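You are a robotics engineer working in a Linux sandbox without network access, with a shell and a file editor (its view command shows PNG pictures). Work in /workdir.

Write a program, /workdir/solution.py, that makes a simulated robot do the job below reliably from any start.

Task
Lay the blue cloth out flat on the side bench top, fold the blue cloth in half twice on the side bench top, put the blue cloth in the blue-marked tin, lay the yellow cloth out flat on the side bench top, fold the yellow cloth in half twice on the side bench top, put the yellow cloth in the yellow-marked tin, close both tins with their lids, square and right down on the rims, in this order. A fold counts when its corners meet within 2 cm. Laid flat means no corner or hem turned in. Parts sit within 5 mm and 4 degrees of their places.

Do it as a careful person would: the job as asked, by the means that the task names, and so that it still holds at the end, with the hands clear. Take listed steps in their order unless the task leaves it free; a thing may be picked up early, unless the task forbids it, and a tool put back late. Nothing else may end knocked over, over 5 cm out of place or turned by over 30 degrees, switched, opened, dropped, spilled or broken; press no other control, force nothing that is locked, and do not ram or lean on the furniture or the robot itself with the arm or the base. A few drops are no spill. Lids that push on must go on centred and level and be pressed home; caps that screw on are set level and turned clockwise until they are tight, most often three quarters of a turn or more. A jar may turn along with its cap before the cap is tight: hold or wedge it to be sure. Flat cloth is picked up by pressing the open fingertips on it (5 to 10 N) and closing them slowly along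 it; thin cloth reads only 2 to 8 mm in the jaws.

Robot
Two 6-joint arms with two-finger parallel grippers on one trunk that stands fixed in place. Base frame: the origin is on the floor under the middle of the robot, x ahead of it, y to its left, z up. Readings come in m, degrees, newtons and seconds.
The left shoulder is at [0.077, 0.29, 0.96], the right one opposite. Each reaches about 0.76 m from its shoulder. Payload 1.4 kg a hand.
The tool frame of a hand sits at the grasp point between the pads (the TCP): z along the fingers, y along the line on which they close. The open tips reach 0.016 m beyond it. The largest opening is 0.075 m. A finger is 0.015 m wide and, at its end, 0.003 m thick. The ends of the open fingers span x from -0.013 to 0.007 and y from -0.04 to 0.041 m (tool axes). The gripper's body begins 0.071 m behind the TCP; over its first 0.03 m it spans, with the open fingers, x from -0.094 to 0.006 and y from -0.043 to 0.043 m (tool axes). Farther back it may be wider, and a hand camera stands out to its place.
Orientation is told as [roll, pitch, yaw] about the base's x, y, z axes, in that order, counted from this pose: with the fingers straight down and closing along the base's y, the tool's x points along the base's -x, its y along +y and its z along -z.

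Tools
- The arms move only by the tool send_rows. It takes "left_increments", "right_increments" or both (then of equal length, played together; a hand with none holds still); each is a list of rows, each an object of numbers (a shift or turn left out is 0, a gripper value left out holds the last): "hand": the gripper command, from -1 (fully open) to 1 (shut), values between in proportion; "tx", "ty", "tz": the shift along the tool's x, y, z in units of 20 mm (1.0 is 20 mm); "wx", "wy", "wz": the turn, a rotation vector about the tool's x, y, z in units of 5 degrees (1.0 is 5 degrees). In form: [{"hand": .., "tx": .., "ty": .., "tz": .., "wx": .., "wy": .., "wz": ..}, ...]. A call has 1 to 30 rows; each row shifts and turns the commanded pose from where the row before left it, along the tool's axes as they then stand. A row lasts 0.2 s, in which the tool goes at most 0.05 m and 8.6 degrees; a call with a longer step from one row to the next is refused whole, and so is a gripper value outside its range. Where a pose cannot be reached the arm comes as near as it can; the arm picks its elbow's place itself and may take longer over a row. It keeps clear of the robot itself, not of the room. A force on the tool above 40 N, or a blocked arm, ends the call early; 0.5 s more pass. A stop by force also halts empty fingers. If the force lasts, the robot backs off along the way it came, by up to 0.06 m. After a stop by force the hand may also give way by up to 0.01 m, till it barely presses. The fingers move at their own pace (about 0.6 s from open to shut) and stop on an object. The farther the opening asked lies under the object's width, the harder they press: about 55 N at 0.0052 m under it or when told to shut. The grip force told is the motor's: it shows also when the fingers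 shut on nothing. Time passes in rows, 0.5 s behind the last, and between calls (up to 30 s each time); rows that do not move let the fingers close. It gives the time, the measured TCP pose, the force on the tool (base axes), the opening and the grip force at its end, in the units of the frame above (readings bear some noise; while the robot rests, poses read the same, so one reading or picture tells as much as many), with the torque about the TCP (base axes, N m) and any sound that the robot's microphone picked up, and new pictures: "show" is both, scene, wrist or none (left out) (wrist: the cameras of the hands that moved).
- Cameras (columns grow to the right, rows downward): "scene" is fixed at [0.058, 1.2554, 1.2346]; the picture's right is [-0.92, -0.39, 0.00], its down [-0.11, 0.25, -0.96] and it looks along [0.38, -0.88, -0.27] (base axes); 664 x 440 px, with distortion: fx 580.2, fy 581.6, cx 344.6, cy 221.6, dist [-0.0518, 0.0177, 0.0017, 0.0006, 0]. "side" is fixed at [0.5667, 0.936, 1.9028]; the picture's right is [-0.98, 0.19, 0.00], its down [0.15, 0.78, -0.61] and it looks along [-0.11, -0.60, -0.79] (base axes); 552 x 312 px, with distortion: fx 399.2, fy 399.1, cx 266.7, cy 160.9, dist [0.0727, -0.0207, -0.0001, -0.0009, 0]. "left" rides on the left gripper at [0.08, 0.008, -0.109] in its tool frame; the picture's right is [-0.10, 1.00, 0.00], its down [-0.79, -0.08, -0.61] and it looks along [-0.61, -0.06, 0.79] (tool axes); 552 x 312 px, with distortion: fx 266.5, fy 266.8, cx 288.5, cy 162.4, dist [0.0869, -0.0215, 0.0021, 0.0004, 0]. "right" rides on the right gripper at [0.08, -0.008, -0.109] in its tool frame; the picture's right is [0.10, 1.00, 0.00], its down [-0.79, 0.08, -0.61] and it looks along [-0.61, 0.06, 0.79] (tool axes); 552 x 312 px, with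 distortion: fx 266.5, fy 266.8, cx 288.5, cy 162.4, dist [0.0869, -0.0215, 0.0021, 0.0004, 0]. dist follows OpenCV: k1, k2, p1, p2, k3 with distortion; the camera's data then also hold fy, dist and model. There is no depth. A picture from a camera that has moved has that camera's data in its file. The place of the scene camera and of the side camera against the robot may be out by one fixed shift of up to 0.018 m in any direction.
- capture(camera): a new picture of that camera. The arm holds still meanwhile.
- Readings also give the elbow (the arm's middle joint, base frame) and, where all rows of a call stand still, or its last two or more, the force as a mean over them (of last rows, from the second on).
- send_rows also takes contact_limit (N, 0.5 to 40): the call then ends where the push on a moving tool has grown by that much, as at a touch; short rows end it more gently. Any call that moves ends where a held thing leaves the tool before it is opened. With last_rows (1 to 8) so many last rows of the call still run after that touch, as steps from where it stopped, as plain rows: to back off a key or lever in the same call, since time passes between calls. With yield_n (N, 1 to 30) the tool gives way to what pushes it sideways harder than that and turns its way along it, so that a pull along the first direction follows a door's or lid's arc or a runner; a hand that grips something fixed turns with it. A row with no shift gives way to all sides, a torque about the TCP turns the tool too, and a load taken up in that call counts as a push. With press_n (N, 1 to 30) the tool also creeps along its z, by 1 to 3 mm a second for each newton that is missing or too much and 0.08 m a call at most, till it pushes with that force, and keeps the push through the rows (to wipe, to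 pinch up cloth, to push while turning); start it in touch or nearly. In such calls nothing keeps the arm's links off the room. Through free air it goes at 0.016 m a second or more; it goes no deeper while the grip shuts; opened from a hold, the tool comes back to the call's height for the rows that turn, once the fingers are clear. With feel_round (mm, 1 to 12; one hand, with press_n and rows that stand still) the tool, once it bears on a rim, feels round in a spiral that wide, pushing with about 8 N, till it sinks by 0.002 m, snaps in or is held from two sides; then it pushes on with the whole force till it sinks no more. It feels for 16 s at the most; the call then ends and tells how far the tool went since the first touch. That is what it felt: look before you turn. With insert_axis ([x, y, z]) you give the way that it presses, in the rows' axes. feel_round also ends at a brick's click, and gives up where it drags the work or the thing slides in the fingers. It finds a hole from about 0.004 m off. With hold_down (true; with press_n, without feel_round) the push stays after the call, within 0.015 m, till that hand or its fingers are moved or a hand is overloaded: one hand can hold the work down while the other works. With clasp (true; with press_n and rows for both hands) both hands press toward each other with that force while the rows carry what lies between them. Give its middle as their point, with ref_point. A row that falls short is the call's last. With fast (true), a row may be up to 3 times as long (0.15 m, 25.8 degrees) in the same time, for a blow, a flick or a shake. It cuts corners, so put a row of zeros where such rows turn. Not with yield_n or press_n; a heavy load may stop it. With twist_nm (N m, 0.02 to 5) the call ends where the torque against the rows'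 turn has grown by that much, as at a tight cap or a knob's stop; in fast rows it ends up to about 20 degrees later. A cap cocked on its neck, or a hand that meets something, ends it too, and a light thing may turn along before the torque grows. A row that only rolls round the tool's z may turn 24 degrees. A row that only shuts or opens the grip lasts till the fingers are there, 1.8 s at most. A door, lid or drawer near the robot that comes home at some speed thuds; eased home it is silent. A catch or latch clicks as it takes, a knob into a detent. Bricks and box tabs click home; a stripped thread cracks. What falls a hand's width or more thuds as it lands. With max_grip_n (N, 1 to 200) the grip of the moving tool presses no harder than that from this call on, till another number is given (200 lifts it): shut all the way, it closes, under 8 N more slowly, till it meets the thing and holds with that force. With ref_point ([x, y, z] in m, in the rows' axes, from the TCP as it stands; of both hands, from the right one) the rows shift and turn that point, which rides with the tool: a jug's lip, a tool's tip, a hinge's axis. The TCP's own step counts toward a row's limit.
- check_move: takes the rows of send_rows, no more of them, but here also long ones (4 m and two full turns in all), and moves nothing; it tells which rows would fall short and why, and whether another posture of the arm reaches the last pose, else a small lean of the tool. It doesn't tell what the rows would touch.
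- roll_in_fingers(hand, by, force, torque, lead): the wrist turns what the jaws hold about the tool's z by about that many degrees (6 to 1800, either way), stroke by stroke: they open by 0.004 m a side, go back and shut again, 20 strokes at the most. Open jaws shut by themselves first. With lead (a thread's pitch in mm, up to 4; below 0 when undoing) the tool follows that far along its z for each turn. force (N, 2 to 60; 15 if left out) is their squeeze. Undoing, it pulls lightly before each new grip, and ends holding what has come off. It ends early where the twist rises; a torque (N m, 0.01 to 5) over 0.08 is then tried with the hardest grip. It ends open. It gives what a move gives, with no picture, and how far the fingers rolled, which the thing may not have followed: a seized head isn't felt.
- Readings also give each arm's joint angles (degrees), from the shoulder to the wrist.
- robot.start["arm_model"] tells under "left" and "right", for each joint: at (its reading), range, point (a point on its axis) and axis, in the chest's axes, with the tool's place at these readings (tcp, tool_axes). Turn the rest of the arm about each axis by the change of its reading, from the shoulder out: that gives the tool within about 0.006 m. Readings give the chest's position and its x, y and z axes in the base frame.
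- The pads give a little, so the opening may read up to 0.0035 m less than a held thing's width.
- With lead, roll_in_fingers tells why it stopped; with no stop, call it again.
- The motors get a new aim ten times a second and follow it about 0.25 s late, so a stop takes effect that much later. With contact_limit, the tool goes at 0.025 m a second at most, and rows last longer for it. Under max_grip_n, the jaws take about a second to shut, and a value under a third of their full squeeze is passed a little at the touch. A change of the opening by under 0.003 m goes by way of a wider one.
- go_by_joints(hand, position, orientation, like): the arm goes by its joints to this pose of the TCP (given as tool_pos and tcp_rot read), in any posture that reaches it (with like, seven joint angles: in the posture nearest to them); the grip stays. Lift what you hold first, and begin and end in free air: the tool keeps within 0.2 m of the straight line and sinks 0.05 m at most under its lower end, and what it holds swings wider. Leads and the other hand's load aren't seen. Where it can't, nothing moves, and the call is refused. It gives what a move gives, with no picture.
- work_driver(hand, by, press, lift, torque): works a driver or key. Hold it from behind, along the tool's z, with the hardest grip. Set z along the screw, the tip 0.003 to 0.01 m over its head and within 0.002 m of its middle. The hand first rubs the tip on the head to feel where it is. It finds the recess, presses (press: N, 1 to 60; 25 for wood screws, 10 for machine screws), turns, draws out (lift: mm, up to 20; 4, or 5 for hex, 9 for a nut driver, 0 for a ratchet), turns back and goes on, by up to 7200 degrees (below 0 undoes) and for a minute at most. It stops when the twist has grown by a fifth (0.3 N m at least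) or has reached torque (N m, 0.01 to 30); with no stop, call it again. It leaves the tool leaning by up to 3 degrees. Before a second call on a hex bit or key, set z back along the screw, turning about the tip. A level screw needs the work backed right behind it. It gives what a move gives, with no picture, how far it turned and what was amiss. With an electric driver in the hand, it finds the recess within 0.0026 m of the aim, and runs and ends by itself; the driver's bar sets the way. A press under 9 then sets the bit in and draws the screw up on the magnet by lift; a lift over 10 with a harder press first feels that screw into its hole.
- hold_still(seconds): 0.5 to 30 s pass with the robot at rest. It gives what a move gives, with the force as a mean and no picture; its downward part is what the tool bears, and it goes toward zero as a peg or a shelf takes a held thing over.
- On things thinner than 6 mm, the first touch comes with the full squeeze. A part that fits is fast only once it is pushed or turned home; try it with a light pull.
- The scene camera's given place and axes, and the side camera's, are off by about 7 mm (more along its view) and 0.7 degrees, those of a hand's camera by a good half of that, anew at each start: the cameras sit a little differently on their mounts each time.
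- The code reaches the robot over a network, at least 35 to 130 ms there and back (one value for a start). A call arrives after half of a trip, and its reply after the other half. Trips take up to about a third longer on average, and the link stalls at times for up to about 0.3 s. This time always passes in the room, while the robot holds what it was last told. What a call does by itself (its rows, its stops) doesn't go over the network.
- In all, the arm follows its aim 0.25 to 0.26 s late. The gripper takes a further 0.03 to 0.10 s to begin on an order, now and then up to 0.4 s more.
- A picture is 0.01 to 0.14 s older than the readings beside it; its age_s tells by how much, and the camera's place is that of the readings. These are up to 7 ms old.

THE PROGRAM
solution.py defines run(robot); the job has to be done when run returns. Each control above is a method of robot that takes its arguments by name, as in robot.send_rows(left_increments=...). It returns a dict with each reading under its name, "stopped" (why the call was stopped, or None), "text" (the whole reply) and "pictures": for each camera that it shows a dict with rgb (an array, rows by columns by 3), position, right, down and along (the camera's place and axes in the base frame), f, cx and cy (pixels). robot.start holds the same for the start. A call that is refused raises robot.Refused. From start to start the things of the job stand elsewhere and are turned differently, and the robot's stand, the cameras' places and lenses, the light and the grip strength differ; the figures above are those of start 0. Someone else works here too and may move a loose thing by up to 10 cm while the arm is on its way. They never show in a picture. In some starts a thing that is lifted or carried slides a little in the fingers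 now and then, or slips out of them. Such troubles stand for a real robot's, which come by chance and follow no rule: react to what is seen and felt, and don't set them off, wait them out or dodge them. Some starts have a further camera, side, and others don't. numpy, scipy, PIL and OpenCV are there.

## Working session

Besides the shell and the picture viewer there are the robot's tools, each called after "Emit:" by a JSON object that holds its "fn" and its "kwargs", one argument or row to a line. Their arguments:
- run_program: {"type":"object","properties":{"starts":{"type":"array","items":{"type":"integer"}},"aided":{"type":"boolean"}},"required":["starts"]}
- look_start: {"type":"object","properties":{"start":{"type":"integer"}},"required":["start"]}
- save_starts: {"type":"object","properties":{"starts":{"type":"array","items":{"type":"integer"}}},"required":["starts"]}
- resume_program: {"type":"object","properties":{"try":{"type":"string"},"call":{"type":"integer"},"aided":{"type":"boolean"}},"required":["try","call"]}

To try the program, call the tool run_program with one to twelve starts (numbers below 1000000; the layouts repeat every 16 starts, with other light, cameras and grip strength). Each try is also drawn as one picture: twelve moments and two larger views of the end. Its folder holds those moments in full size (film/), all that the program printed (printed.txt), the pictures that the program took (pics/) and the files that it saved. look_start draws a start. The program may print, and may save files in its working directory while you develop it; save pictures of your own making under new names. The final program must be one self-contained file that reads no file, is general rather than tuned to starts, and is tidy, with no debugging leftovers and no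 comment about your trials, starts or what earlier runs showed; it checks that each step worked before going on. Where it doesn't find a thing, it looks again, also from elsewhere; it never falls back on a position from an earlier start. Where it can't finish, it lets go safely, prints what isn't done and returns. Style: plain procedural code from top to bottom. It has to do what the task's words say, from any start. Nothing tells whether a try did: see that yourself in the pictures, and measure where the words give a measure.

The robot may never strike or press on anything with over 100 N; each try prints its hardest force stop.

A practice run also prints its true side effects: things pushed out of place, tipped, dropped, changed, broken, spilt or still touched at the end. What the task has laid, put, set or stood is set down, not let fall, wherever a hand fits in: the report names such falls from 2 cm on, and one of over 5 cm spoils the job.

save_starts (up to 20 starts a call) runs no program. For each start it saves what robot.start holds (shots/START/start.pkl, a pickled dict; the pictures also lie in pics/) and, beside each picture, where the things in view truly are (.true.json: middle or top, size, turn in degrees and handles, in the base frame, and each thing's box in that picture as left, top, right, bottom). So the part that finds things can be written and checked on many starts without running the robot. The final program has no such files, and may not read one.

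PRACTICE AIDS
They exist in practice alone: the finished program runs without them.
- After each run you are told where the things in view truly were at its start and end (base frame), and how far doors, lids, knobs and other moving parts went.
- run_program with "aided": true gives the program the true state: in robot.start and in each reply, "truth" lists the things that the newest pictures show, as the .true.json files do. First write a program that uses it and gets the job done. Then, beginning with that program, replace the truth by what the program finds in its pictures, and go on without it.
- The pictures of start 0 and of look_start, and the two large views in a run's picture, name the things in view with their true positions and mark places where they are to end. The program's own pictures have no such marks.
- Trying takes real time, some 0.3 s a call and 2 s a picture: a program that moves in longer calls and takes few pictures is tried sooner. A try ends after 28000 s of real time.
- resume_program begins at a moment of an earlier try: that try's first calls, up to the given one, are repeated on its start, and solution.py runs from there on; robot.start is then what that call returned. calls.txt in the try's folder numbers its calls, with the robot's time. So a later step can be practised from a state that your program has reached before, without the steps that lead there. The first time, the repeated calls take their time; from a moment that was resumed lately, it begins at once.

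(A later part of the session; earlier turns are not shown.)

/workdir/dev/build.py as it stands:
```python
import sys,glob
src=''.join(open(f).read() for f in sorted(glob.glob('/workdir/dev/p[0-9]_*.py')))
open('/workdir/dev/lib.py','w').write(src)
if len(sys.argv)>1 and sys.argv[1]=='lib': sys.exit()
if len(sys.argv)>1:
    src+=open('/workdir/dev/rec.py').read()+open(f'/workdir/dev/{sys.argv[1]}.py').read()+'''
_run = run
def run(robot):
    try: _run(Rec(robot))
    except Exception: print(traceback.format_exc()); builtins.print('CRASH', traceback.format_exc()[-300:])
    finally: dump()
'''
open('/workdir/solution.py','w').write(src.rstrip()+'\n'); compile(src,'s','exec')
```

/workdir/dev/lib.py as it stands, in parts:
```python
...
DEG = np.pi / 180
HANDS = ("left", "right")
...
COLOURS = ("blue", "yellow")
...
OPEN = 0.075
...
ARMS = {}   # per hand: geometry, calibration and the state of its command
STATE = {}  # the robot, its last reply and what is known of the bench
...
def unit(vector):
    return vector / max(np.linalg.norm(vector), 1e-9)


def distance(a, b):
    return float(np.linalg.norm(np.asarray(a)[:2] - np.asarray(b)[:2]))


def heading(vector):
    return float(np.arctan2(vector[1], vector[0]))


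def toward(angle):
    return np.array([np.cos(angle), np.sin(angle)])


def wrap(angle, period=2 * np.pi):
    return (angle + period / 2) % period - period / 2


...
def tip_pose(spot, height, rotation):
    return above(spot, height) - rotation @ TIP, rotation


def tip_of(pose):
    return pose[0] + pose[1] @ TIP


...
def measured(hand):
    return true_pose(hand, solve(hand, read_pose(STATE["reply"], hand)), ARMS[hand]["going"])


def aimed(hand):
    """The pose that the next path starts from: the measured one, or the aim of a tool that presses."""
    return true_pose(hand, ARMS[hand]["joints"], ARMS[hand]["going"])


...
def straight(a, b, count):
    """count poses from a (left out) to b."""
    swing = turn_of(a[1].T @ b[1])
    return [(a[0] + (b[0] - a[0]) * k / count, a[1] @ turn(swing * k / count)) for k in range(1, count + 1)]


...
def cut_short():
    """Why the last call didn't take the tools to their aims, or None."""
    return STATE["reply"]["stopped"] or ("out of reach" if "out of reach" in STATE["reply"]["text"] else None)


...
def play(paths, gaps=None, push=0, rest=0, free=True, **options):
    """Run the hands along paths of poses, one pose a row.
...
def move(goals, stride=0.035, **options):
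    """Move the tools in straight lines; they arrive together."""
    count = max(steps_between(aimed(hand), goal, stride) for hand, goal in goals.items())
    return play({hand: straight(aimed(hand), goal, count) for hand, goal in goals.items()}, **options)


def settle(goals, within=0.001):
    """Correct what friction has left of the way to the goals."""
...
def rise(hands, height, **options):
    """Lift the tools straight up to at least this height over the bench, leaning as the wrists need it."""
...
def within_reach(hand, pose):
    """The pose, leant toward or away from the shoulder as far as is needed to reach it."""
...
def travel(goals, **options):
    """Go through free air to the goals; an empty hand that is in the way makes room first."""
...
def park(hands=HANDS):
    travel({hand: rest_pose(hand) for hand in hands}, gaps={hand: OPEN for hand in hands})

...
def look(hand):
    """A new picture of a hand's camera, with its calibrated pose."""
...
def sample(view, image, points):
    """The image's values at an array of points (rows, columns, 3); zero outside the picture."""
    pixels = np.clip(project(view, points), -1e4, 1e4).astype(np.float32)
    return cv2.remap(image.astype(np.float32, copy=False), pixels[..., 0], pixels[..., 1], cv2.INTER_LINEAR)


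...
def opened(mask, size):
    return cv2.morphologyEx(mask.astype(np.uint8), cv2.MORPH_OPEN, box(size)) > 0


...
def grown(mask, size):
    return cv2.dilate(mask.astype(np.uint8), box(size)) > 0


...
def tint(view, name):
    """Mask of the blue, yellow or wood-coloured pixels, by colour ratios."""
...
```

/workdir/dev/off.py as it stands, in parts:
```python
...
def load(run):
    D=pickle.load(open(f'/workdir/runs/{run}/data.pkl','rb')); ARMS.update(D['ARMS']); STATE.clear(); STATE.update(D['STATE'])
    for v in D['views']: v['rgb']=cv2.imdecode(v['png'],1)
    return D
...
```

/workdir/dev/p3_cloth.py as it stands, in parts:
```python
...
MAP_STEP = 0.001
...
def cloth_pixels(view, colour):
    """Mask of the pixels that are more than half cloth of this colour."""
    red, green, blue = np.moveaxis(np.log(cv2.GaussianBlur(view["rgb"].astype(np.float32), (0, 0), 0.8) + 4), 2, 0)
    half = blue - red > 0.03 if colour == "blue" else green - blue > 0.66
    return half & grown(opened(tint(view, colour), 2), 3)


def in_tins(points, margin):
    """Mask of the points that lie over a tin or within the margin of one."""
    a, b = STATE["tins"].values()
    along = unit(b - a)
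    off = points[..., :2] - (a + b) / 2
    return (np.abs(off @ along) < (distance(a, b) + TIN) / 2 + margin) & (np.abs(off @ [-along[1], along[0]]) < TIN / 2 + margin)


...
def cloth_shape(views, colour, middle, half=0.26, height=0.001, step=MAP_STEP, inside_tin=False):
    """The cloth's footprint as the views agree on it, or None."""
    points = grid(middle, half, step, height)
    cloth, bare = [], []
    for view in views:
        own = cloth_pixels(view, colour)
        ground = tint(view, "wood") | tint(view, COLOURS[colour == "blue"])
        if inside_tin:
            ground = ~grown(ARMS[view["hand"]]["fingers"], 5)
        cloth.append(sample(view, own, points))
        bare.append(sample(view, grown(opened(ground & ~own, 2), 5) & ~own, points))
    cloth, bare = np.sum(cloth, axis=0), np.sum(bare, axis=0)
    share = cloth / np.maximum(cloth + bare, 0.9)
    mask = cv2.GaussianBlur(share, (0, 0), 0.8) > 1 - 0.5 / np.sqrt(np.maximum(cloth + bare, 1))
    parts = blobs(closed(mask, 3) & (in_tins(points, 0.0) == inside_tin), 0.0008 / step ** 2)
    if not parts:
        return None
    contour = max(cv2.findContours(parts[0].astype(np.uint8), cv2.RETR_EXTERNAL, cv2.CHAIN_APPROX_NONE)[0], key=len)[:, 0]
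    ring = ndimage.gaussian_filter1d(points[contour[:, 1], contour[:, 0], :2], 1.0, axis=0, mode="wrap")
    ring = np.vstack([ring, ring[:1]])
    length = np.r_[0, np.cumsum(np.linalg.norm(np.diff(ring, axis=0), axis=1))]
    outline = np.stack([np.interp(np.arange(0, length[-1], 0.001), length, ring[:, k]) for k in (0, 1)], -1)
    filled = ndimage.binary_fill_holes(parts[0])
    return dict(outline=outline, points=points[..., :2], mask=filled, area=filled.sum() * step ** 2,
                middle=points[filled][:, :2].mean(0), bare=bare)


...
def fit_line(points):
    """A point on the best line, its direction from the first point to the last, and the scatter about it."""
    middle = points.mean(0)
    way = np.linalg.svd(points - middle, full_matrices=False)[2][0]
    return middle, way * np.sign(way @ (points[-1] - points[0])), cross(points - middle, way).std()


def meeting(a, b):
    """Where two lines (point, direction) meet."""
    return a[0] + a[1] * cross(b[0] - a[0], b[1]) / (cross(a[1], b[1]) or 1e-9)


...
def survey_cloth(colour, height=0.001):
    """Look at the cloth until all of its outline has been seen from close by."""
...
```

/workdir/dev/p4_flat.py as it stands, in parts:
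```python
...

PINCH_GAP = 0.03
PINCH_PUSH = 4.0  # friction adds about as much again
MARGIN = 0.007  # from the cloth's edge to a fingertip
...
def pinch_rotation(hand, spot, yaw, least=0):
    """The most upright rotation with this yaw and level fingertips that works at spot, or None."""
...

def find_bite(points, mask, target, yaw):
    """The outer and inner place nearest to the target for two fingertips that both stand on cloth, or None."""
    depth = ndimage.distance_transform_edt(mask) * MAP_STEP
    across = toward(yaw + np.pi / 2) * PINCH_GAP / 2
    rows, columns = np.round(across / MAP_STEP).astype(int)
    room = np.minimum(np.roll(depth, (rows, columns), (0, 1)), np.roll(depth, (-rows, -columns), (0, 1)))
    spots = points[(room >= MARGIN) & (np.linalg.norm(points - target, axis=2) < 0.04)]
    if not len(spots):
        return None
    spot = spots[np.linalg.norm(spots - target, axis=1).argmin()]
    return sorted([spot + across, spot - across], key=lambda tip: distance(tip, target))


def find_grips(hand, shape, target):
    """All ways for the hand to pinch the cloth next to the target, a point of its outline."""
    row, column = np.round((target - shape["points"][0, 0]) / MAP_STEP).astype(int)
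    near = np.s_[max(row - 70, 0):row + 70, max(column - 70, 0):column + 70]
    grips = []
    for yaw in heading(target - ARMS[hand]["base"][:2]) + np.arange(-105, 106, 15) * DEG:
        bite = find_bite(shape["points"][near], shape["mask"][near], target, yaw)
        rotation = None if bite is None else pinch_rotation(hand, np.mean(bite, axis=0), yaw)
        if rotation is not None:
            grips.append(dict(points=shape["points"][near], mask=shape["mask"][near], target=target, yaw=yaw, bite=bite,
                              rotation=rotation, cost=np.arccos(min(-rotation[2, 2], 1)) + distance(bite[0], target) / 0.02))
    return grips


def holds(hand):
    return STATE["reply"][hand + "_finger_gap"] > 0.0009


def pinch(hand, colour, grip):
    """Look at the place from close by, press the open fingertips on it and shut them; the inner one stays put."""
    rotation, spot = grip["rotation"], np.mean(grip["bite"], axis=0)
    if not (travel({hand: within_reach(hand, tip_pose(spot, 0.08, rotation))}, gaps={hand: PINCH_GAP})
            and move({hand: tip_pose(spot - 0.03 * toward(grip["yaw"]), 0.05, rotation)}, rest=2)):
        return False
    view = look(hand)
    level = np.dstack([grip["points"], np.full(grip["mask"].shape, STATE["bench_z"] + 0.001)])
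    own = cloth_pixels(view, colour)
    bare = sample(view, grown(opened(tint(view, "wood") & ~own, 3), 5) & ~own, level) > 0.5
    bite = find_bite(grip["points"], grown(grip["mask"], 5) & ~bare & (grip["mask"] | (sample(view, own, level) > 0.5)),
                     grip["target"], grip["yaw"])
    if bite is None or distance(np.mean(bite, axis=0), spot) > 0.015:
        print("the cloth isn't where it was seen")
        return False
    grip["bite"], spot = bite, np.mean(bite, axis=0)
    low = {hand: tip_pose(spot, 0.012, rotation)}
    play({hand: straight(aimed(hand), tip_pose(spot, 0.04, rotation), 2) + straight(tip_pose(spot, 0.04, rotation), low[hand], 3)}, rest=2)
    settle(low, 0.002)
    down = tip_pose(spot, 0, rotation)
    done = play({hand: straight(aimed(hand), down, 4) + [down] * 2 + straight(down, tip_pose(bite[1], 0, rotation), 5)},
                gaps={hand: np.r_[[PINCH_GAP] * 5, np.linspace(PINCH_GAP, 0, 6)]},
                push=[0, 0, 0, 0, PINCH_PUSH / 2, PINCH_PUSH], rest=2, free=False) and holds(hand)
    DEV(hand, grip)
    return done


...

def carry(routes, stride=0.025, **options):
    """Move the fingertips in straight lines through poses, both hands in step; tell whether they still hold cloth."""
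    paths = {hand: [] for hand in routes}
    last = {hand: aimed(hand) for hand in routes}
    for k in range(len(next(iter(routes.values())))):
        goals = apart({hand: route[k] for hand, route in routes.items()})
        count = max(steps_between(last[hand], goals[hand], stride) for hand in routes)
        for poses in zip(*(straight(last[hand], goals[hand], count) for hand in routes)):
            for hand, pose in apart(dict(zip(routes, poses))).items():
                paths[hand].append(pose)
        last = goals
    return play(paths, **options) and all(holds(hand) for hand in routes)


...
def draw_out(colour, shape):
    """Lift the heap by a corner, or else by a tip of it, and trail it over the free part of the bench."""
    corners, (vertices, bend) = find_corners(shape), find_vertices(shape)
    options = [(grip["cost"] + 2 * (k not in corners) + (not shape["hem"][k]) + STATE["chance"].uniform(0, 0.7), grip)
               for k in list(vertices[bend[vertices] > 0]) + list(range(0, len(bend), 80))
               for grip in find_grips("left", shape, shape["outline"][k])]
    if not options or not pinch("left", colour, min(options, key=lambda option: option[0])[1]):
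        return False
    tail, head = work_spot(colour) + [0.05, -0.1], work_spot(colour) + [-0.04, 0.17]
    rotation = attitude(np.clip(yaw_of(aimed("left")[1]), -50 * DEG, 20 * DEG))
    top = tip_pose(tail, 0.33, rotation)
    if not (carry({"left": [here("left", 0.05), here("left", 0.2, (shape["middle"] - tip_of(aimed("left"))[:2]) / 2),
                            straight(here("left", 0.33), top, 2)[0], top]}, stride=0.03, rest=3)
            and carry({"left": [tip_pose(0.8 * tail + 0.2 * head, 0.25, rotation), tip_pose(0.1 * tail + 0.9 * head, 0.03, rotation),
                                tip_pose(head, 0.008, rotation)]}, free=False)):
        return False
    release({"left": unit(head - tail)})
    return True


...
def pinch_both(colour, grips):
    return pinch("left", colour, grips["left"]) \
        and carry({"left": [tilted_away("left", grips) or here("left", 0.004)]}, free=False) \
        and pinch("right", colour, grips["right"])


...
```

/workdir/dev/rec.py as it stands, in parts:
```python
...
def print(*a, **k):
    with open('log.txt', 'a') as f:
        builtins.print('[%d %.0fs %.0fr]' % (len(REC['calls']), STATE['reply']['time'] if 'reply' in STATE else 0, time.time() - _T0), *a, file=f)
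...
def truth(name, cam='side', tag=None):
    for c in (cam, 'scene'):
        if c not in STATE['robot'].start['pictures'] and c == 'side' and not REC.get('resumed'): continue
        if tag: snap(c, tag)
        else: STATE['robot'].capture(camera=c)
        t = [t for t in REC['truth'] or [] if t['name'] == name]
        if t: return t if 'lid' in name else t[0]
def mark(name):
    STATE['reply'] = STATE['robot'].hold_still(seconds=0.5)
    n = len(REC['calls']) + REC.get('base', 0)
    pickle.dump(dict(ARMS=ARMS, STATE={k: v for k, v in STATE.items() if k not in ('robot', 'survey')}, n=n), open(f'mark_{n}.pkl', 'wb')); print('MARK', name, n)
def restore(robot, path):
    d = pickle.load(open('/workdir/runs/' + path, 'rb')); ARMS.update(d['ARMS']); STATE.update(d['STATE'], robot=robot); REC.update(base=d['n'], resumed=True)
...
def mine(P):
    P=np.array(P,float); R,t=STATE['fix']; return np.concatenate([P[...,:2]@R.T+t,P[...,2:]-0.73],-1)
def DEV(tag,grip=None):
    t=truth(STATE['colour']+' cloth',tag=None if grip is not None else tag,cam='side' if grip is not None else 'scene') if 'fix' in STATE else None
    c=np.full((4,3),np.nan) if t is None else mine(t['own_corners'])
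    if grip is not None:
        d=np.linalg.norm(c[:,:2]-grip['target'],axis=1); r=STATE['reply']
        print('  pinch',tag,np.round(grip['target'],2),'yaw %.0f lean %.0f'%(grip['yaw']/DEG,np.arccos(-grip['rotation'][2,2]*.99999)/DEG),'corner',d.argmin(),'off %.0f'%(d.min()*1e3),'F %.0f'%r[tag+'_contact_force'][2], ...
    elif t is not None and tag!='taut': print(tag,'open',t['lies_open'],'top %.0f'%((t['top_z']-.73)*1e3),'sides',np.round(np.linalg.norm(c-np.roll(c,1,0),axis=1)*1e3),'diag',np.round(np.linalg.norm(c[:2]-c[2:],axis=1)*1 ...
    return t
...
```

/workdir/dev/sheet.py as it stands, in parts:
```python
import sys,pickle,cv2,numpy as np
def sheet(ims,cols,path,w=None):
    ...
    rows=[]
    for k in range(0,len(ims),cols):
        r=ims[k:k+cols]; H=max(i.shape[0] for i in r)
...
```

```bash
cd /workdir; nproc; free -g | head -2; cat dev/off.py; cat dev/t_cal.py; cat dev/shapes.py; python3 - <<'E'
import json,glob
f=sorted(glob.glob('/workdir/shots/2/pics/*side.true.json') or glob.glob('/workdir/shots/2/pics/*scene.true.json'))
print(f); d=json.load(open(f[0]))
for t in (d if isinstance(d,list) else d.get('things',d)): print(json.dumps(t)[:700])
E
```

```text
2
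               total        used        free      shared  buff/cache   available
Mem:               3           0           3           0           0           3
import sys,glob,pickle,os; sys.path.insert(0,'/workdir/dev')
import lib; from lib import *
from sheet import sheet,label
np.set_printoptions(precision=3,suppress=True,linewidth=200)
def runs(pat): return sorted(os.path.basename(os.path.dirname(f)) for f in glob.glob(f'/workdir/runs/{pat}*/data.pkl'))
def load(run):
    D=pickle.load(open(f'/workdir/runs/{run}/data.pkl','rb')); ARMS.update(D['ARMS']); STATE.clear(); STATE.update(D['STATE'])
    for v in D['views']: v['rgb']=cv2.imdecode(v['png'],1)
    return D
def tr(v,name):
    t=[t for t in v['truth'] or [] if t['name']==name]; return t[0] if t else None
if __name__=='__main__':
    ims=[]
    for r in (runs(sys.argv[1][:-1]) if sys.argv[1][-1]=='*' else sys.argv[1].split(',')):
        D=load(r); cond=sys.argv[2] if len(sys.argv)>2 else 'True'
        ims+=[label(s['rgb'],f"{r[4:]} {i} {s['tag'][-30:]}") for i,s in enumerate(D['views']) if eval(cond,dict(i=i,n=len(D['views']),cam=s['hand'],tag=s['tag'],call=s['call']))]
    sheet(ims,int(sys.argv[3]) if len(sys.argv)>3 else 3,'/workdir/view/a.png',int(sys.argv[4]) if len(sys.argv)>4 else 480)
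from off import *
lib.DOUBT[6:9]=float(sys.argv[1])
for r in runs('005'):
    D=load(r); V=[v for v in D['views'] if 'calib' in v['tag']]
    for h in HANDS: ARMS[h].update(offset=np.zeros(6),shift=np.zeros(3),lens_shift=np.zeros(3),lens_turn=np.zeros(3))
    for v in V: place_view(v)
    tips={h:find_fingertips(h,[v for v in V if v['hand']==h]) for h in HANDS}
    print(r,end=' '); fit_views(V,tips)
    for h in HANDS: print('  ',h[0],np.round(ARMS[h]['offset']/DEG,1),np.round(ARMS[h]['shift']*1e3,1),np.round(ARMS[h]['lens_shift']*1e3,1),np.round(ARMS[h]['lens_turn']/DEG,1))
    T={t['name']:t for v in V for t in v['truth']}
    print('  ',[np.round((STATE['tins'][c]-T[c+'-marked tin']['top'][:2])*1e3,1) for c in COLOURS])
from off import *
def mine(P):
    P=np.array(P,float); R,t=STATE['fix']; return np.concatenate([P[...,:2]@R.T+t,P[...,2:]-0.73],-1)
def draw(D,ent,half=0.19,text=''):
    ids,a,k,by=ent; V=[D['views'][i] for i in ids]; s=cloth_shape(V,*a,**k)
    if s is None: return np.zeros((380,380,3),np.uint8)
    st=half/190; P=grid(s['middle'],half,st,k.get('height',0.001))[:380,:380]; im=np.zeros(P.shape,np.float32); 
    for v in sorted(V,key=lambda v:unit(v['place']-above(s['middle'],0))[2]):
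        w=sample(v,~grown(ARMS[v['hand']]['fingers'],5),P)[...,None]>.9; im=np.where(w,sample(v,v['rgb'],P),im)
    im=np.ascontiguousarray(np.clip(im*1.3,0,255).astype(np.uint8)[::-1,::-1]); px=lambda p:tuple(int(x) for x in 379-((p[:2]-P[0,0,:2])/st)[::-1])
    read_hems(s,V,a[0])
    for p,h in zip(s['outline'][::3],s['hem'][::3]): cv2.circle(im,px(p+0.004*unit(p-s['middle'])),1 if h else 0,(255,255,255) if h else (0,0,0))
    for k in find_vertices(s)[0]: cv2.circle(im,px(s['outline'][k]),7 if k in find_corners(s) else 2,(255,0,0))
    t=[t for t in (tr(v,a[0]+' cloth') for v in V) if t]
    if t and 'fix' in STATE:
        for c in mine(t[-1]['own_corners']): cv2.drawMarker(im,px(c),(0,255,0),0,7)
    return label(im,text+' a=%.2f'%(s['area']/CLOTH**2))
def finals(D):
    E=[e for e in D.get('shapes',[]) if e[3] not in('find_cloths',) and len(e[0])>1]
    return [e for e,n in zip(E,E[1:]+[None]) if n is None or n[0][0]!=e[0][0]]
if __name__=='__main__':
    ims=[]
    for r in (runs(sys.argv[1][:-1]) if sys.argv[1][-1]=='*' else sys.argv[1].split(',')):
        D=load(r); E=finals(D)
        ims+=[draw(D,e,text=f"{r[9:]}: v{e[0][0]} c{D['views'][e[0][-1]]['call']}") for i,e in enumerate(E) if eval(sys.argv[2] if len(sys.argv)>2 else 'True',dict(i=i,n=len(E),colour=e[1][0],call=D['views'][e[0][-1]]['call'],tag=D['views'][e[0][-1]]['tag']))]
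    sheet(ims,int(sys.argv[3]) if len(sys.argv)>3 else 6,'/workdir/view/a.png',int(sys.argv[4]) if len(sys.argv)>4 else 300)
['/workdir/shots/2/pics/000_side.true.json']
{"name": "blue cloth", "centre": [0.307, 0.226, 0.745], "corners": [[0.261, 0.123, 0.732], [0.359, 0.08, 0.731], [0.335, 0.31, 0.734], [0.269, 0.335, 0.731]], "top_z": 0.78, "own_corners": [[0.269, 0.335, 0.731], [0.321, 0.257, 0.731], [0.359, 0.08, 0.731], [0.24, 0.247, 0.733]], "lies_open": 0.42, "box": [246, 90, 278, 132]}
{"name": "side bench top", "top": [0.484, -0.04, 0.73], "size": [1.0, 0.508], "yaw": -90.0}
{"name": "blue-marked tin", "top": [0.354, -0.22, 0.733], "size": [0.154, 0.154], "yaw": -90.0}
{"name": "yellow cloth", "centre": [0.537, 0.342, 0.744], "corners": [[0.49, 0.305, 0.754], [0.658, 0.325, 0.745], [0.564, 0.425, 0.731], [0.426, 0.349, 0.731]], "top_z": 0.778, "own_corners": [[0.426, 0.349, 0.731], [0.479, 0.336, 0.731], [0.64, 0.364, 0.731], [0.564, 0.425, 0.731]], "lies_open": 0.31, "box": [297, 89, 345, 109]}
{"name": "yellow-marked tin", "top": [0.536, -0.22, 0.733], "size": [0.154, 0.154], "yaw": -90.0}
{"name": "square tin lid", "centre": [0.396, -0.425, 0.747], "size": [0.177, 0.177, 0.035], "yaw": -178.0, "tilt": 0, "foot_top_z": [0.73, 0.765], "box": [197, 211, 266, 277]}
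{"name": "square tin lid", "centre": [0.645, -0.42, 0.747], "size": [0.177, 0.177, 0.035], "yaw": 7.0, "tilt": 0, "foot_top_z": [0.73, 0.765], "box": [276, 231, 338, 299]}
{"name": "strapped tin pair", "centre": [0.445, -0.22, 0.75], "size": [0.167, 0.348, 0.04], "yaw": -90.0, "tilt": 0, "foot_top_z": [0.73, 0.77], "box": [211, 159, 318, 226]}
```

```bash
cd /workdir; python3 - <<'E'
import re
s=open('dev/p4_flat.py').read()
s=s.replace('PINCH_GAP = 0.03\nPINCH_PUSH = 4.0  # friction adds about as much again','PINCH_GAP = 0.034\nPINCH_PUSH = 6.0  # friction adds about 3 N')
a=s.index('def pinch(hand'); b=s.index('def carry(')
s=s[:a]+'''def approach(hand, colour, grip):
    """Look at the place from close by and bring the open fingertips just over it."""
    rotation, spot = grip["rotation"], np.mean(grip["bite"], axis=0)
    if not (travel({hand: within_reach(hand, tip_pose(spot, 0.08, rotation))}, gaps={hand: OPEN})
            and move({hand: within_reach(hand, tip_pose(spot - 0.03 * toward(grip["yaw"]), 0.058, rotation))}, rest=2)):
        return False
    view = look(hand)
    level = np.dstack([grip["points"], np.full(grip["mask"].shape, STATE["bench_z"] + 0.001)])
    own, bare = (sample(view, mask, level) > 0.5 for mask in cloth_and_ground(view, colour))
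    bite = find_bite(grip["points"], grown(grip["mask"], 5) & ~bare & (grip["mask"] | own), grip["target"], grip["yaw"], grip["gap"])
    if bite is None or distance(np.mean(bite, axis=0), spot) > 0.025:
        print("the cloth isn't where it was seen")
        return False
    grip["bite"], spot = bite, np.mean(bite, axis=0)
    high, low = tip_pose(spot, 0.05, rotation), tip_pose(spot, 0.016, rotation)
    play({hand: straight(aimed(hand), high, 2) + straight(high, low, 3)}, gaps={hand: grip["gap"]}, rest=2)
    settle({hand: low}, 0.002)
    return not cut_short()


def shut_on(grips):
    """Press the fingertips on the cloth and shut them slowly; a hand that gets nothing opens and lifts again."""
    paths, gaps = {}, {}
    for hand, grip in grips.items():
        spot = np.mean(grip["bite"], axis=0)
        down = tip_pose(spot, 0, grip["rotation"])
        end = tip_pose(spot + grip.get("follow", 0) * (grip["bite"][1] - spot), 0, grip["rotation"])
        paths[hand] = straight(aimed(hand), down, 5) + [down] * 2 + straight(down, end, 20)
        gaps[hand] = np.r_[[grip["gap"]] * 6, np.linspace(grip["gap"], 0, 21)]
    done = play(paths, gaps, push=[0, 0, 0, 0, 0, PINCH_PUSH / 2, PINCH_PUSH], rest=3, free=False)
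    for hand in grips:
        DEV(hand, grips[hand])
    missed = [hand for hand in grips if not (done and holds(hand))]
    if missed:
        play({hand: [aimed(hand)] * 6 for hand in missed}, {hand: np.linspace(0, grips[hand]["gap"], 6) for hand in missed},
             push=PINCH_PUSH / 2 * done, free=False)
        rise(missed, 0.06, stride=0.02)
    return missed


def pinch(colour, grips):
    """Pinch the cloth with one hand or with both at once, trying again where it fails."""
    missed = list(grips)
    for attempt in range(3):
        if not all(approach(hand, colour, grips[hand]) for hand in missed):
            return False
        missed = shut_on({hand: grips[hand] for hand in missed})
        if not missed:
            return all(holds(hand) for hand in grips)
        for hand in missed:
            grips[hand]["gap"] = min(grips[hand]["gap"] + 0.007, OPEN)
    return False


def release(outward, push=0.0, gap=PINCH_GAP):
    """Open the fingers so that the outer one smooths the pinched cloth outward, and lift them."""
    play({hand: [aimed(hand)] + [(aimed(hand)[0] + np.r_[way, 0] * gap * k / 14, aimed(hand)[1]) for k in range(8)]
          for hand, way in outward.items()},
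         gaps={hand: np.r_[0, np.linspace(0, gap, 8)] for hand in outward}, push=push, rest=1, free=False)
    rise(outward, 0.08, stride=0.02)


'''+s[b:]
s=s.replace('def find_bite(points, mask, target, yaw):','def find_bite(points, mask, target, yaw, gap):').replace('across = toward(yaw + np.pi / 2) * PINCH_GAP / 2','across = toward(yaw + np.pi / 2) * gap / 2')
s=s.replace('(np.linalg.norm(points - target, axis=2) < 0.04)','(np.linalg.norm(points - target, axis=2) < 0.025 + gap / 2)')
a=s.index('def find_grips('); b=s.index('def holds(')
s=s[:a]+'''def find_grips(hand, shape, target, yaws=None, gap=PINCH_GAP):
    """All ways for the hand to pinch the cloth next to the target."""
    row, column = np.round((target - shape["points"][0, 0]) / MAP_STEP).astype(int)
    near = np.s_[max(row - 90, 0):row + 90, max(column - 90, 0):column + 90]
    grips = []
    for yaw in heading(target - ARMS[hand]["base"][:2]) + np.arange(-105, 106, 15) * DEG if yaws is None else yaws:
        bite = find_bite(shape["points"][near], shape["mask"][near], target, yaw, gap)
        rotation = None if bite is None else pinch_rotation(hand, np.mean(bite, axis=0), yaw)
        if rotation is not None:
            grips.append(dict(points=shape["points"][near], mask=shape["mask"][near], target=target, yaw=yaw, bite=bite, gap=gap,
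                              rotation=rotation, cost=np.arccos(min(-rotation[2, 2], 1)) + distance(bite[0], target) / 0.02))
    return grips


'''+s[b:]
s=s.replace('pinch("left", colour, min(options, key=lambda option: option[0])[1])','pinch(colour, {"left": min(options, key=lambda option: option[0])[1]})')
s=s.replace('pinch("left", colour, grips["left"])','pinch(colour, {"left": grips["left"]})').replace('pinch("right", colour, grips["right"])','pinch(colour, {"right": grips["right"]})')
open('dev/p4_flat.py','w').write(s)

s=open('dev/p3_cloth.py').read()
s=s.replace('''def in_tins(''','''def cloth_and_ground(view, colour, inside_tin=False):
    """Masks of the pixels that show this cloth and of those that show what it lies on."""
    clear = ~grown(ARMS[view["hand"]]["fingers"], 7)
    own = cloth_pixels(view, colour)
    ground = grown(opened((tint(view, "wood") | tint(view, COLOURS[colour == "blue"])) & ~own, 2), 5) | inside_tin
    return own & clear, ground & ~own & clear


def in_tins(''')
a=s.index('    cloth, bare = [], []'); b=s.index('    share = cloth')
s=s[:a]+'''    cloth, bare = np.sum([[sample(view, mask, points) for mask in cloth_and_ground(view, colour, inside_tin)] for view in views], axis=0)
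'''+s[b:]
open('dev/p3_cloth.py','w').write(s)
E
cat > dev/p5_fold.py <<'E'


# ---------------------------------------------------------------- folding

def find_quad(shape):
    """Corners of the four-sided figure that fits the outline: near right, far right, far left, near left."""
    outline = shape["outline"]
    middle, _, angle = cv2.minAreaRect(outline.astype(np.float32))
    sides = []
    for normal in wrap(angle * DEG, np.pi / 2) + np.array([2, 3, 0, 1]) * np.pi / 2:
        out, along = (outline - middle) @ toward(normal), (outline - middle) @ toward(normal + np.pi / 2)
        sides.append(fit_line(outline[(out > 0) & (np.abs(along) < 0.75 * along.max())]))
    return np.array([meeting(sides[k], sides[(k + 1) % 4]) for k in range(4)])


def mirrored(point, a, b):
    """The point's mirror image in the line that lies halfway between a and b."""
    way = unit(b - a)
    return point - 2 * way * ((point - (a + b) / 2) @ way)


def swing_over(grips, ends, lean=30 * DEG, peak=0.9, low=0.008):
    """Carry the pinched edge up, over the fold line and down at the ends."""
    routes = {}
    for hand, grip in grips.items():
        start = tip_of(aimed(hand))[:2]
        back = np.sign(toward(grip["yaw"]) @ (start - ends[hand]))
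        last = pinch_rotation(hand, ends[hand], grip["yaw"], back * lean / DEG)
        poses = straight(tip_pose(start, 0, grip["rotation"]), tip_pose(ends[hand], 0, last), 100)
        radius = distance(start, ends[hand]) / 2
        routes[hand] = [tip_pose(start + (ends[hand] - start) * k / 100, max(height * peak * radius, low), poses[k - 1][1])
                        for k, height in ((5, 0.2), (30, 0.85), (50, 1), (70, 0.85), (90, 0.4), (97, 0.2), (100, 0))]
    return carry(routes, stride=0.016, rest=2, free=False)
E
cat > dev/x_fold.py <<'E'

def rep(tag):
    t=truth(STATE['colour']+' cloth',cam='scene',tag=tag); print(tag,'top %.0f'%((t['top_z']-.73)*1e3),np.round(mine(t['own_corners'])*1e3).astype(int).tolist(),t.get('lies_open'),{k:v for k,v in t.items() if k not in ('name','centre','corners','top_z','own_corners','lies_open','box')})
def run(robot):
    restore(robot,'011_start2/mark_185.pkl'); colour='blue'
    shape=survey_cloth(colour); rep('flat'); q=find_quad(shape); print(np.round(q*1e3).tolist())
    grips={};ends={}
    yaw=heading(q[2]-q[1])-np.pi/2
    for hand,a,b in (('left',2,3),('right',1,0)):
        grips[hand]=dict(find_grips(hand,shape,q[a],[yaw])[0],follow=1)
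    if not pinch(colour,grips): return print('no pinch')
    rep('pinched'); [look(h,'pinched') for h in HANDS]
    for hand,a,b in (('left',2,3),('right',1,0)): ends[hand]=mirrored(grips[hand]['bite'][1],q[a],q[b])
    print(swing_over(grips,ends),ends,[tip_of(measured(h)) for h in HANDS]); rep('over'); [look(h,'over') for h in HANDS]; mark('over')
    release({h:unit(g['bite'][0]-g['bite'][1]) for h,g in grips.items()}); rep('released'); [look(h,'rel') for h in HANDS]
    park(['right']); shape=survey_cloth(colour); q=find_quad(shape); print(np.round(q*1e3).tolist()); rep('fold1'); park(['left']); mark('fold1')
    yaw=heading(q[2]+q[3]-q[0]-q[1]); a,b=(q[2]+q[3])/2,(q[0]+q[1])/2
    grips={'right':find_grips('right',shape,a,[yaw],0.04)[0]}
    if not pinch(colour,grips): return print('no pinch')
    rep('pinched'); look('right','pinched')
    ends={'right':mirrored(np.mean(grips['right']['bite'],0),a,b)}
    print(swing_over(grips,ends,low=0.012),ends); rep('over'); look('right','over')
    release({'right':np.zeros(2)},gap=0.04); rep('released'); look('right','rel')
    park(['right']); shape=survey_cloth(colour); q=find_quad(shape); print(np.round(q*1e3).tolist()); rep('fold2'); mark('fold2')
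E
python3 dev/build.py x_fold
```

```text
(no output)
```

Emit:
{"fn": "resume_program", "kwargs": {
  "try": "011_start2",
  "call": 185,
  "aided": true
}}

```text
start 2: the program ran to its end; ended at 496 s after 94 calls; force stops 0; side effects: none; picture: runs/014_start2/film.png
truly, at the start (base frame, m): blue cloth middle [0.307, 0.226, 0.745], its own corners [[0.269, 0.335, 0.731], [0.321, 0.257, 0.731], [0.359, 0.08, 0.731], [0.24, 0.247, 0.733]], 42% lying open; side bench top top [0.484, -0.04, 0.73], turned -90.0 degrees; blue-marked tin top [0.354, -0.22, 0.733], turned -90.0 degrees; yellow cloth middle [0.537, 0.342, 0.744], its own corners [[0.426, 0.349, 0.731], [0.479, 0.336, 0.731], [0.64, 0.364, 0.731], [0.564, 0.425, 0.731]], 31% lying open; yellow-marked tin top [0.536, -0.22, 0.733], turned -90.0 degrees; square tin lid middle [0.396, -0.425, 0.747], turned -178.0 degrees; square tin lid middle [0.645, -0.42, 0.747], turned 7.0 degrees; strapped tin pair middle [0.445, -0.22, 0.75], turned -90.0 degrees
truly, at the end (base frame, m): blue cloth middle [0.309, 0.008, 0.741], its own corners [[0.331, -0.033, 0.735], [0.295, -0.053, 0.734], [0.28, -0.053, 0.731], [0.263, 0.016, 0.738]], 22% lying open; side bench top top [0.484, -0.04, 0.73], turned -90.0 degrees; blue-marked tin top [0.354, -0.22, 0.733], turned -90.0 degrees; yellow cloth middle [0.537, 0.342, 0.744], its own corners [[0.426, 0.349, 0.731], [0.479, 0.336, 0.731], [0.64, 0.364, 0.731], [0.564, 0.425, 0.731]], 31% lying open; yellow-marked tin top [0.536, -0.22, 0.733], turned -90.0 degrees; square tin lid middle [0.396, -0.425, 0.747], turned -178.0 degrees; square tin lid middle [0.645, -0.42, 0.747], turned 7.0 degrees; strapped tin pair middle [0.445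, -0.22, 0.75], turned -90.0 degrees
```

```bash
cd /workdir; dev/L 014 . 260
```

```text
== 014_start2
[11] flat top 18 [[484, 207, 3], [497, -32, 1], [263, -48, 1], [264, 180, 1]] 0.95 {}
[11] [[268.0, -63.0], [504.0, -35.0], [486.0, 205.0], [253.0, 168.0]]
[26] pinch left [0.49 0.21] yaw 4 lean 0 corner 0 off 6 F 5 gap 0.0
[27] pinch right [ 0.5 -0.03] yaw 4 lean 15 corner 1 off 31 F 7 gap 1.6
[36] pinch left [0.49 0.21] yaw 4 lean 0 corner 0 off 32 F 6 gap 1.3
[37] pinched top 15 [[489, 173, 0], [485, -9, 0], [274, -51, 1], [269, 180, 2]] 0.85 {}
[40] True {'left': array([0.272, 0.107]), 'right': array([ 0.272, -0.016])} [array([0.273, 0.107, 0.736]), array([ 0.273, -0.018, 0.739])]
[41] over top 41 [[266, 130, 14], [269, -26, 3], [267, -54, 1], [267, 182, 3]] 0.38 {}
[47] released top 41 [[267, 155, 13], [277, -44, 3], [267, -54, 1], [267, 187, 4]] 0.4 {}
[60] [[257.0, 33.0], [357.0, -119.0], [336.0, 319.0], [254.0, 71.0]]
[61] fold1 top 41 [[267, 155, 13], [277, -44, 3], [267, -54, 1], [267, 187, 4]] 0.4 {}
[72] pinch right [0.3 0.19] yaw 93 lean 21 corner 3 off 32 F 9 gap 1.6
[73] pinched top 43 [[286, 159, 12], [293, -41, 3], [272, -50, 1], [265, 187, 7]] 0.35 {}
[75] True {'right': array([ 0.308, -0.025])}
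[76] over top 43 [[322, -30, 2], [286, -50, 6], [271, -50, 1], [254, 19, 9]] 0.21 {}
[80] released top 41 [[322, -30, 4], [286, -50, 4], [271, -50, 1], [254, 20, 9]] 0.22 {}
[92] [[260.0, -50.0], [347.0, -55.0], [355.0, 63.0], [257.0, 78.0]]
[93] fold2 top 40 [[322, -30, 5], [286, -50, 4], [271, -50, 1], [254, 19, 8]] 0.22 {}
```

```bash
cd /workdir; python3 dev/off.py '014*' "tag in ('flat','pinched','over','released','rel','fold1','fold2') or 'approach' in tag or (call>47 and 'survey' in tag and i%2==0)" 4 480
```

```text
(no output)
```

View /workdir/view/a.png

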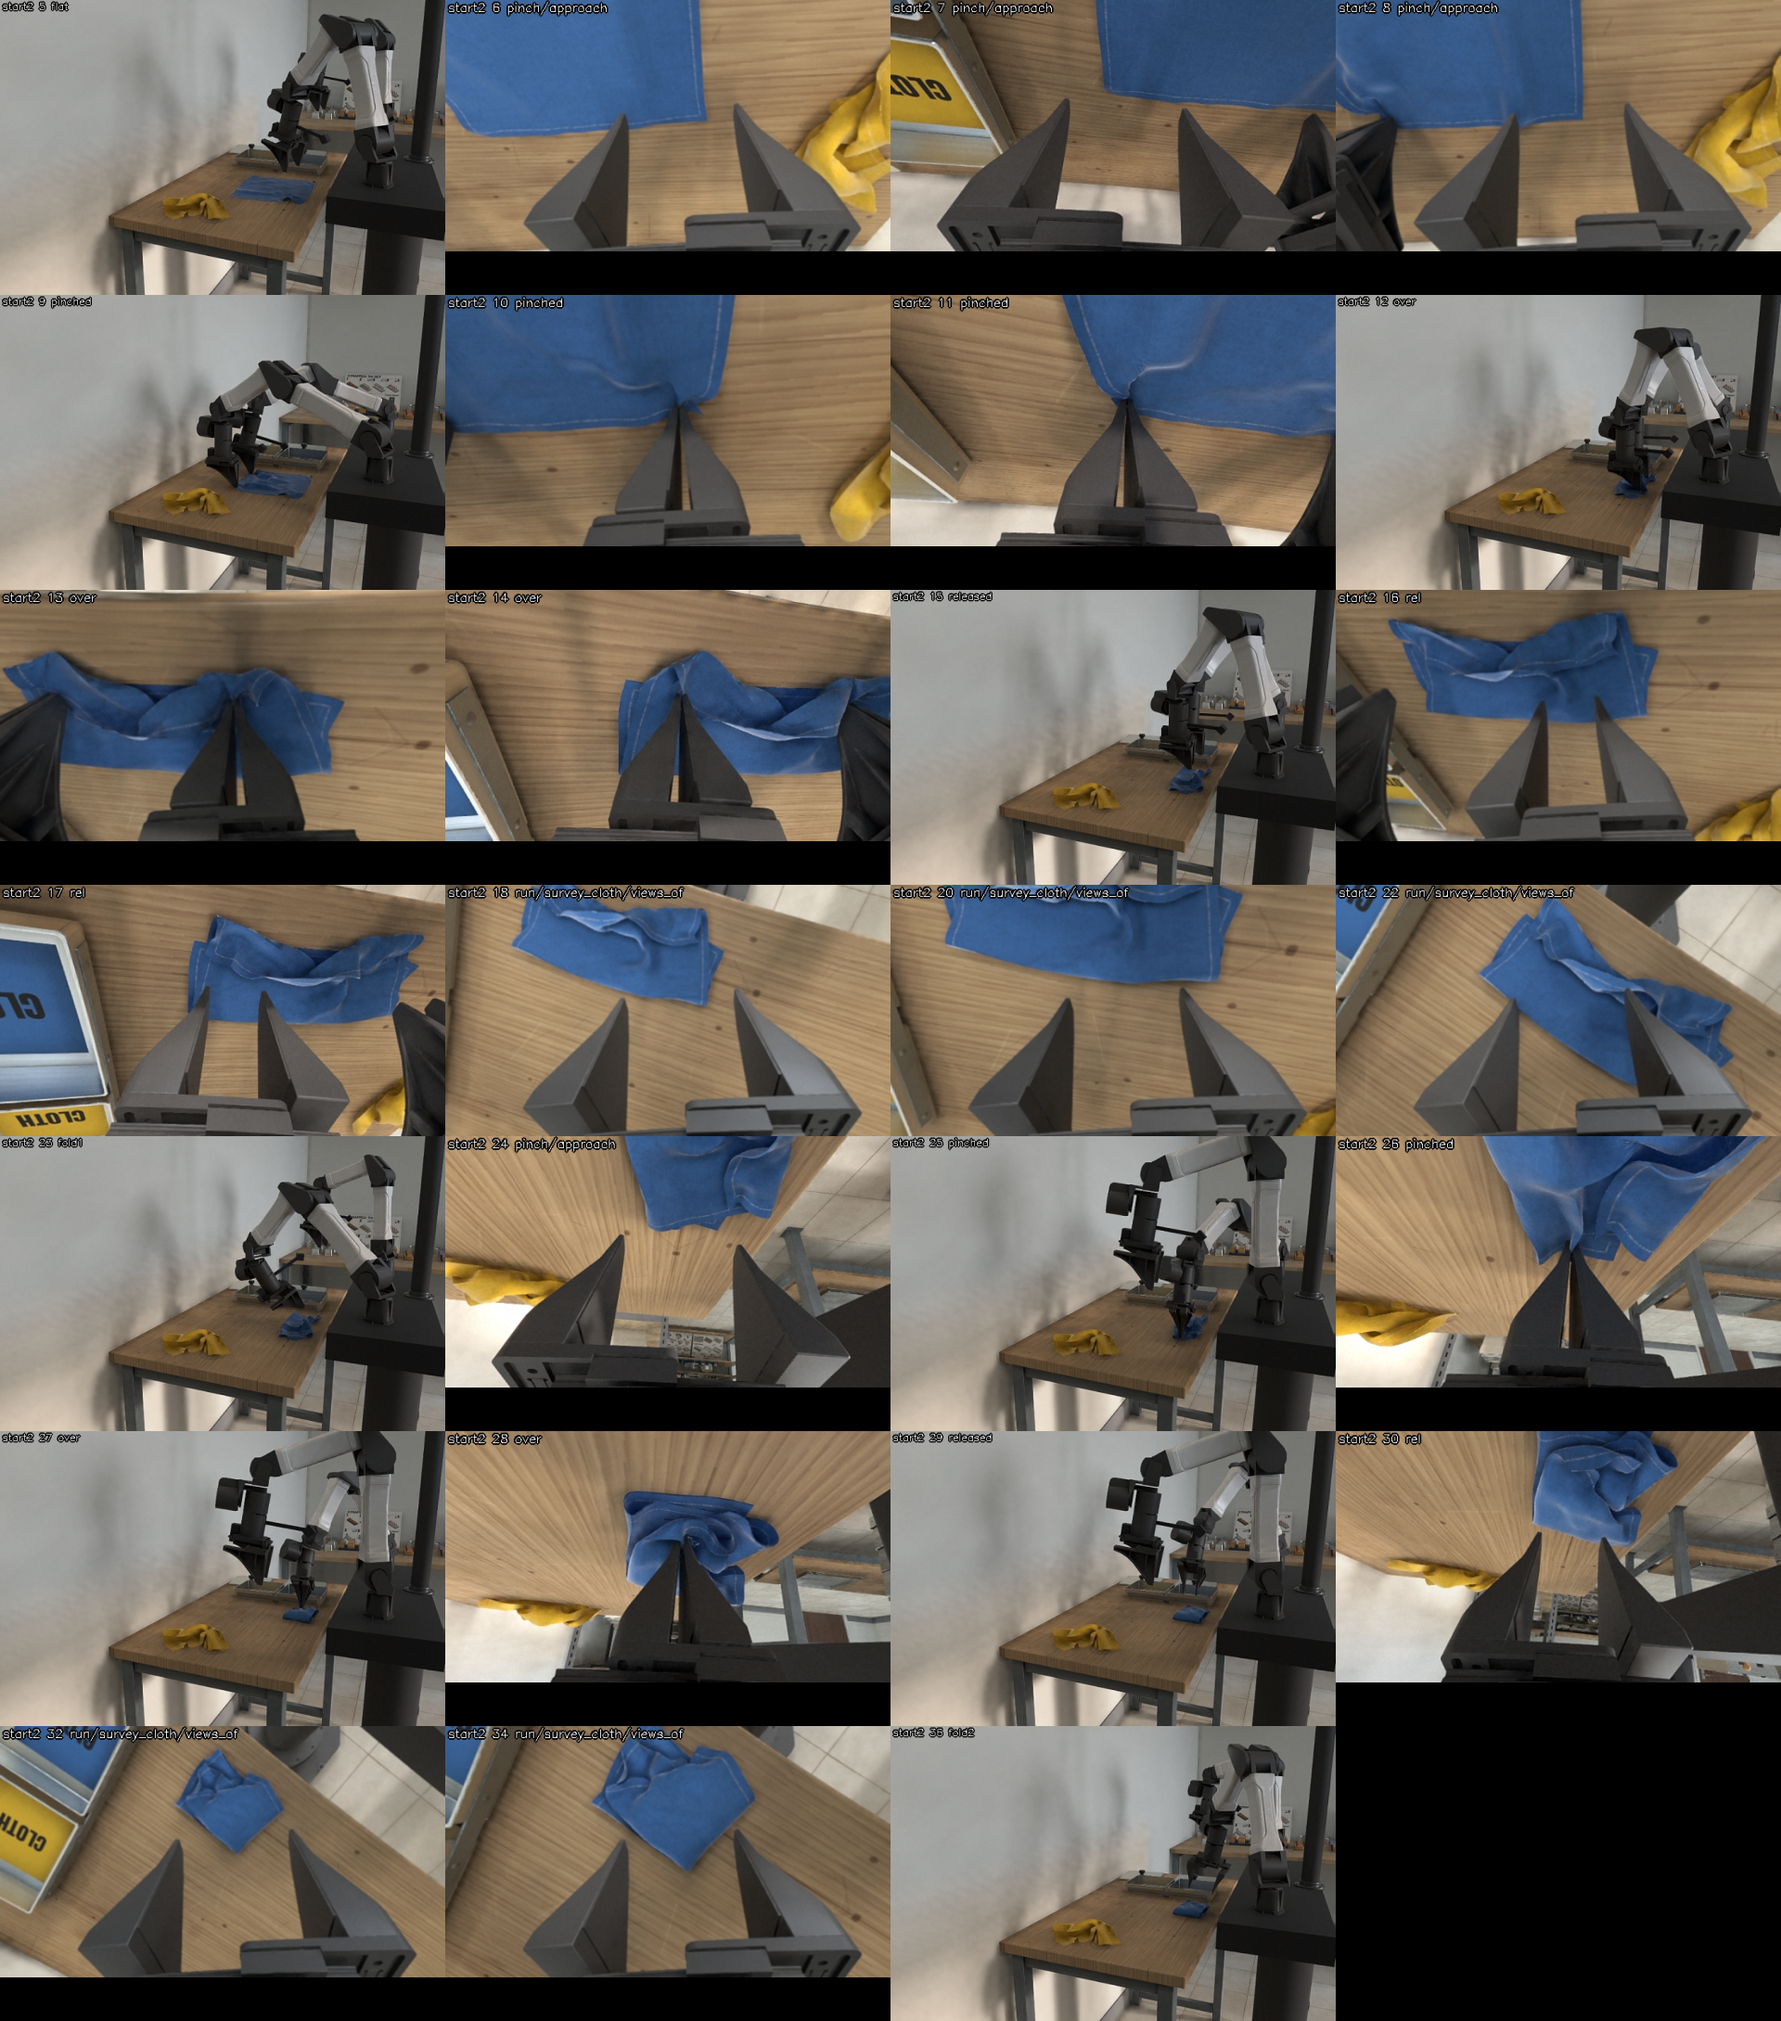

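```bash
cd /workdir/dev; python3 - <<'E'
from off import *
D=load('014_start2')
for i,c in enumerate(D['calls']):
    if 18<=i<=45 and c['name']=='send_rows':
        STATE['reply']=c['out']
        print(i,c['by'][-3:],*[(np.round(tip_of(measured(h))*1e3-[0,0,STATE['bench_z']*1e3]).tolist(),np.round(c['out'][h+'_contact_force']).tolist(),c['out'][h+'_finger_gap']) for h in HANDS])
print(STATE['bench_z'])
E
```

```text
18 ['approach', 'move', 'play'] ([482.0, 180.0, 16.0], [1.0, 0.0, -0.0], 0.0346) ([454.0, -14.0, 58.0], [2.0, 1.0, 0.0], 0.0749)
20 ['<genexpr>', 'approach', 'play'] ([483.0, 180.0, 16.0], [0.0, 1.0, -1.0], 0.0346) ([491.0, -12.0, 18.0], [-0.0, -0.0, 1.0], 0.0338)
21 ['settle', 'move', 'play'] ([483.0, 180.0, 16.0], [0.0, -0.0, -2.0], 0.0346) ([487.0, -3.0, 15.0], [-4.0, -3.0, 1.0], 0.0338)
22 ['settle', 'move', 'play'] ([483.0, 180.0, 16.0], [1.0, -1.0, -2.0], 0.0346) ([489.0, -8.0, 13.0], [3.0, 3.0, -0.0], 0.0338)
23 ['settle', 'move', 'play'] ([483.0, 180.0, 17.0], [-0.0, -0.0, -2.0], 0.0346) ([488.0, -8.0, 14.0], [4.0, 3.0, -0.0], 0.0338)
24 ['pinch', 'shut_on', 'play'] ([478.0, 168.0, -2.0], [-2.0, 3.0, 5.0], 0.0) ([483.0, 4.0, -4.0], [-2.0, -3.0, 7.0], 0.0016)
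27 ['pinch', 'shut_on', 'play'] ([477.0, 166.0, -1.0], [-1.0, 1.0, 4.0], 0.0335) ([483.0, 4.0, -4.0], [-3.0, -3.0, 6.0], 0.0016)
28 ['rise', 'move', 'play'] ([482.0, 163.0, 50.0], [0.0, 1.0, -1.0], 0.0338) ([483.0, 4.0, -4.0], [-2.0, -3.0, 6.0], 0.0016)
29 ['rise', 'move', 'play'] ([477.0, 165.0, 59.0], [-0.0, -0.0, -2.0], 0.0338) ([483.0, 4.0, -4.0], [-2.0, -3.0, 6.0], 0.0016)
30 ['approach', 'travel', 'play'] ([483.0, 182.0, 86.0], [1.0, -0.0, -1.0], 0.0749) ([483.0, 4.0, -3.0], [-2.0, -2.0, 6.0], 0.0016)
31 ['approach', 'move', 'play'] ([446.0, 174.0, 57.0], [2.0, 0.0, -1.0], 0.0749) ([483.0, 4.0, -3.0], [-3.0, -2.0, 7.0], 0.0016)
33 ['<genexpr>', 'approach', 'play'] ([485.0, 162.0, 14.0], [-0.0, 0.0, 1.0], 0.0408) ([483.0, 4.0, -3.0], [-1.0, -3.0, 6.0], 0.0016)
34 ['pinch', 'shut_on', 'play'] ([483.0, 151.0, -2.0], [-3.0, 2.0, 6.0], 0.0013) ([483.0, 4.0, -4.0], [-2.0, -3.0, 6.0], 0.0016)
39 ['swing_over', 'carry', 'play'] ([272.0, 107.0, 6.0], [-0.0, 0.0, 1.0], 0.0013) ([270.0, -17.0, 8.0], [-0.0, 1.0, 1.0], 0.0016)
44 ['run', 'release', 'play'] ([274.0, 124.0, 9.0], [1.0, -1.0, -2.0], 0.0338) ([273.0, -31.0, 9.0], [2.0, 1.0, -1.0], 0.0341)
45 ['rise', 'move', 'play'] ([282.0, 117.0, 69.0], [0.0, 0.0, 0.0], 0.0341) ([277.0, -26.0, 70.0], [-0.0, -1.0, -1.0], 0.0341)
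0.7296170624108921
```

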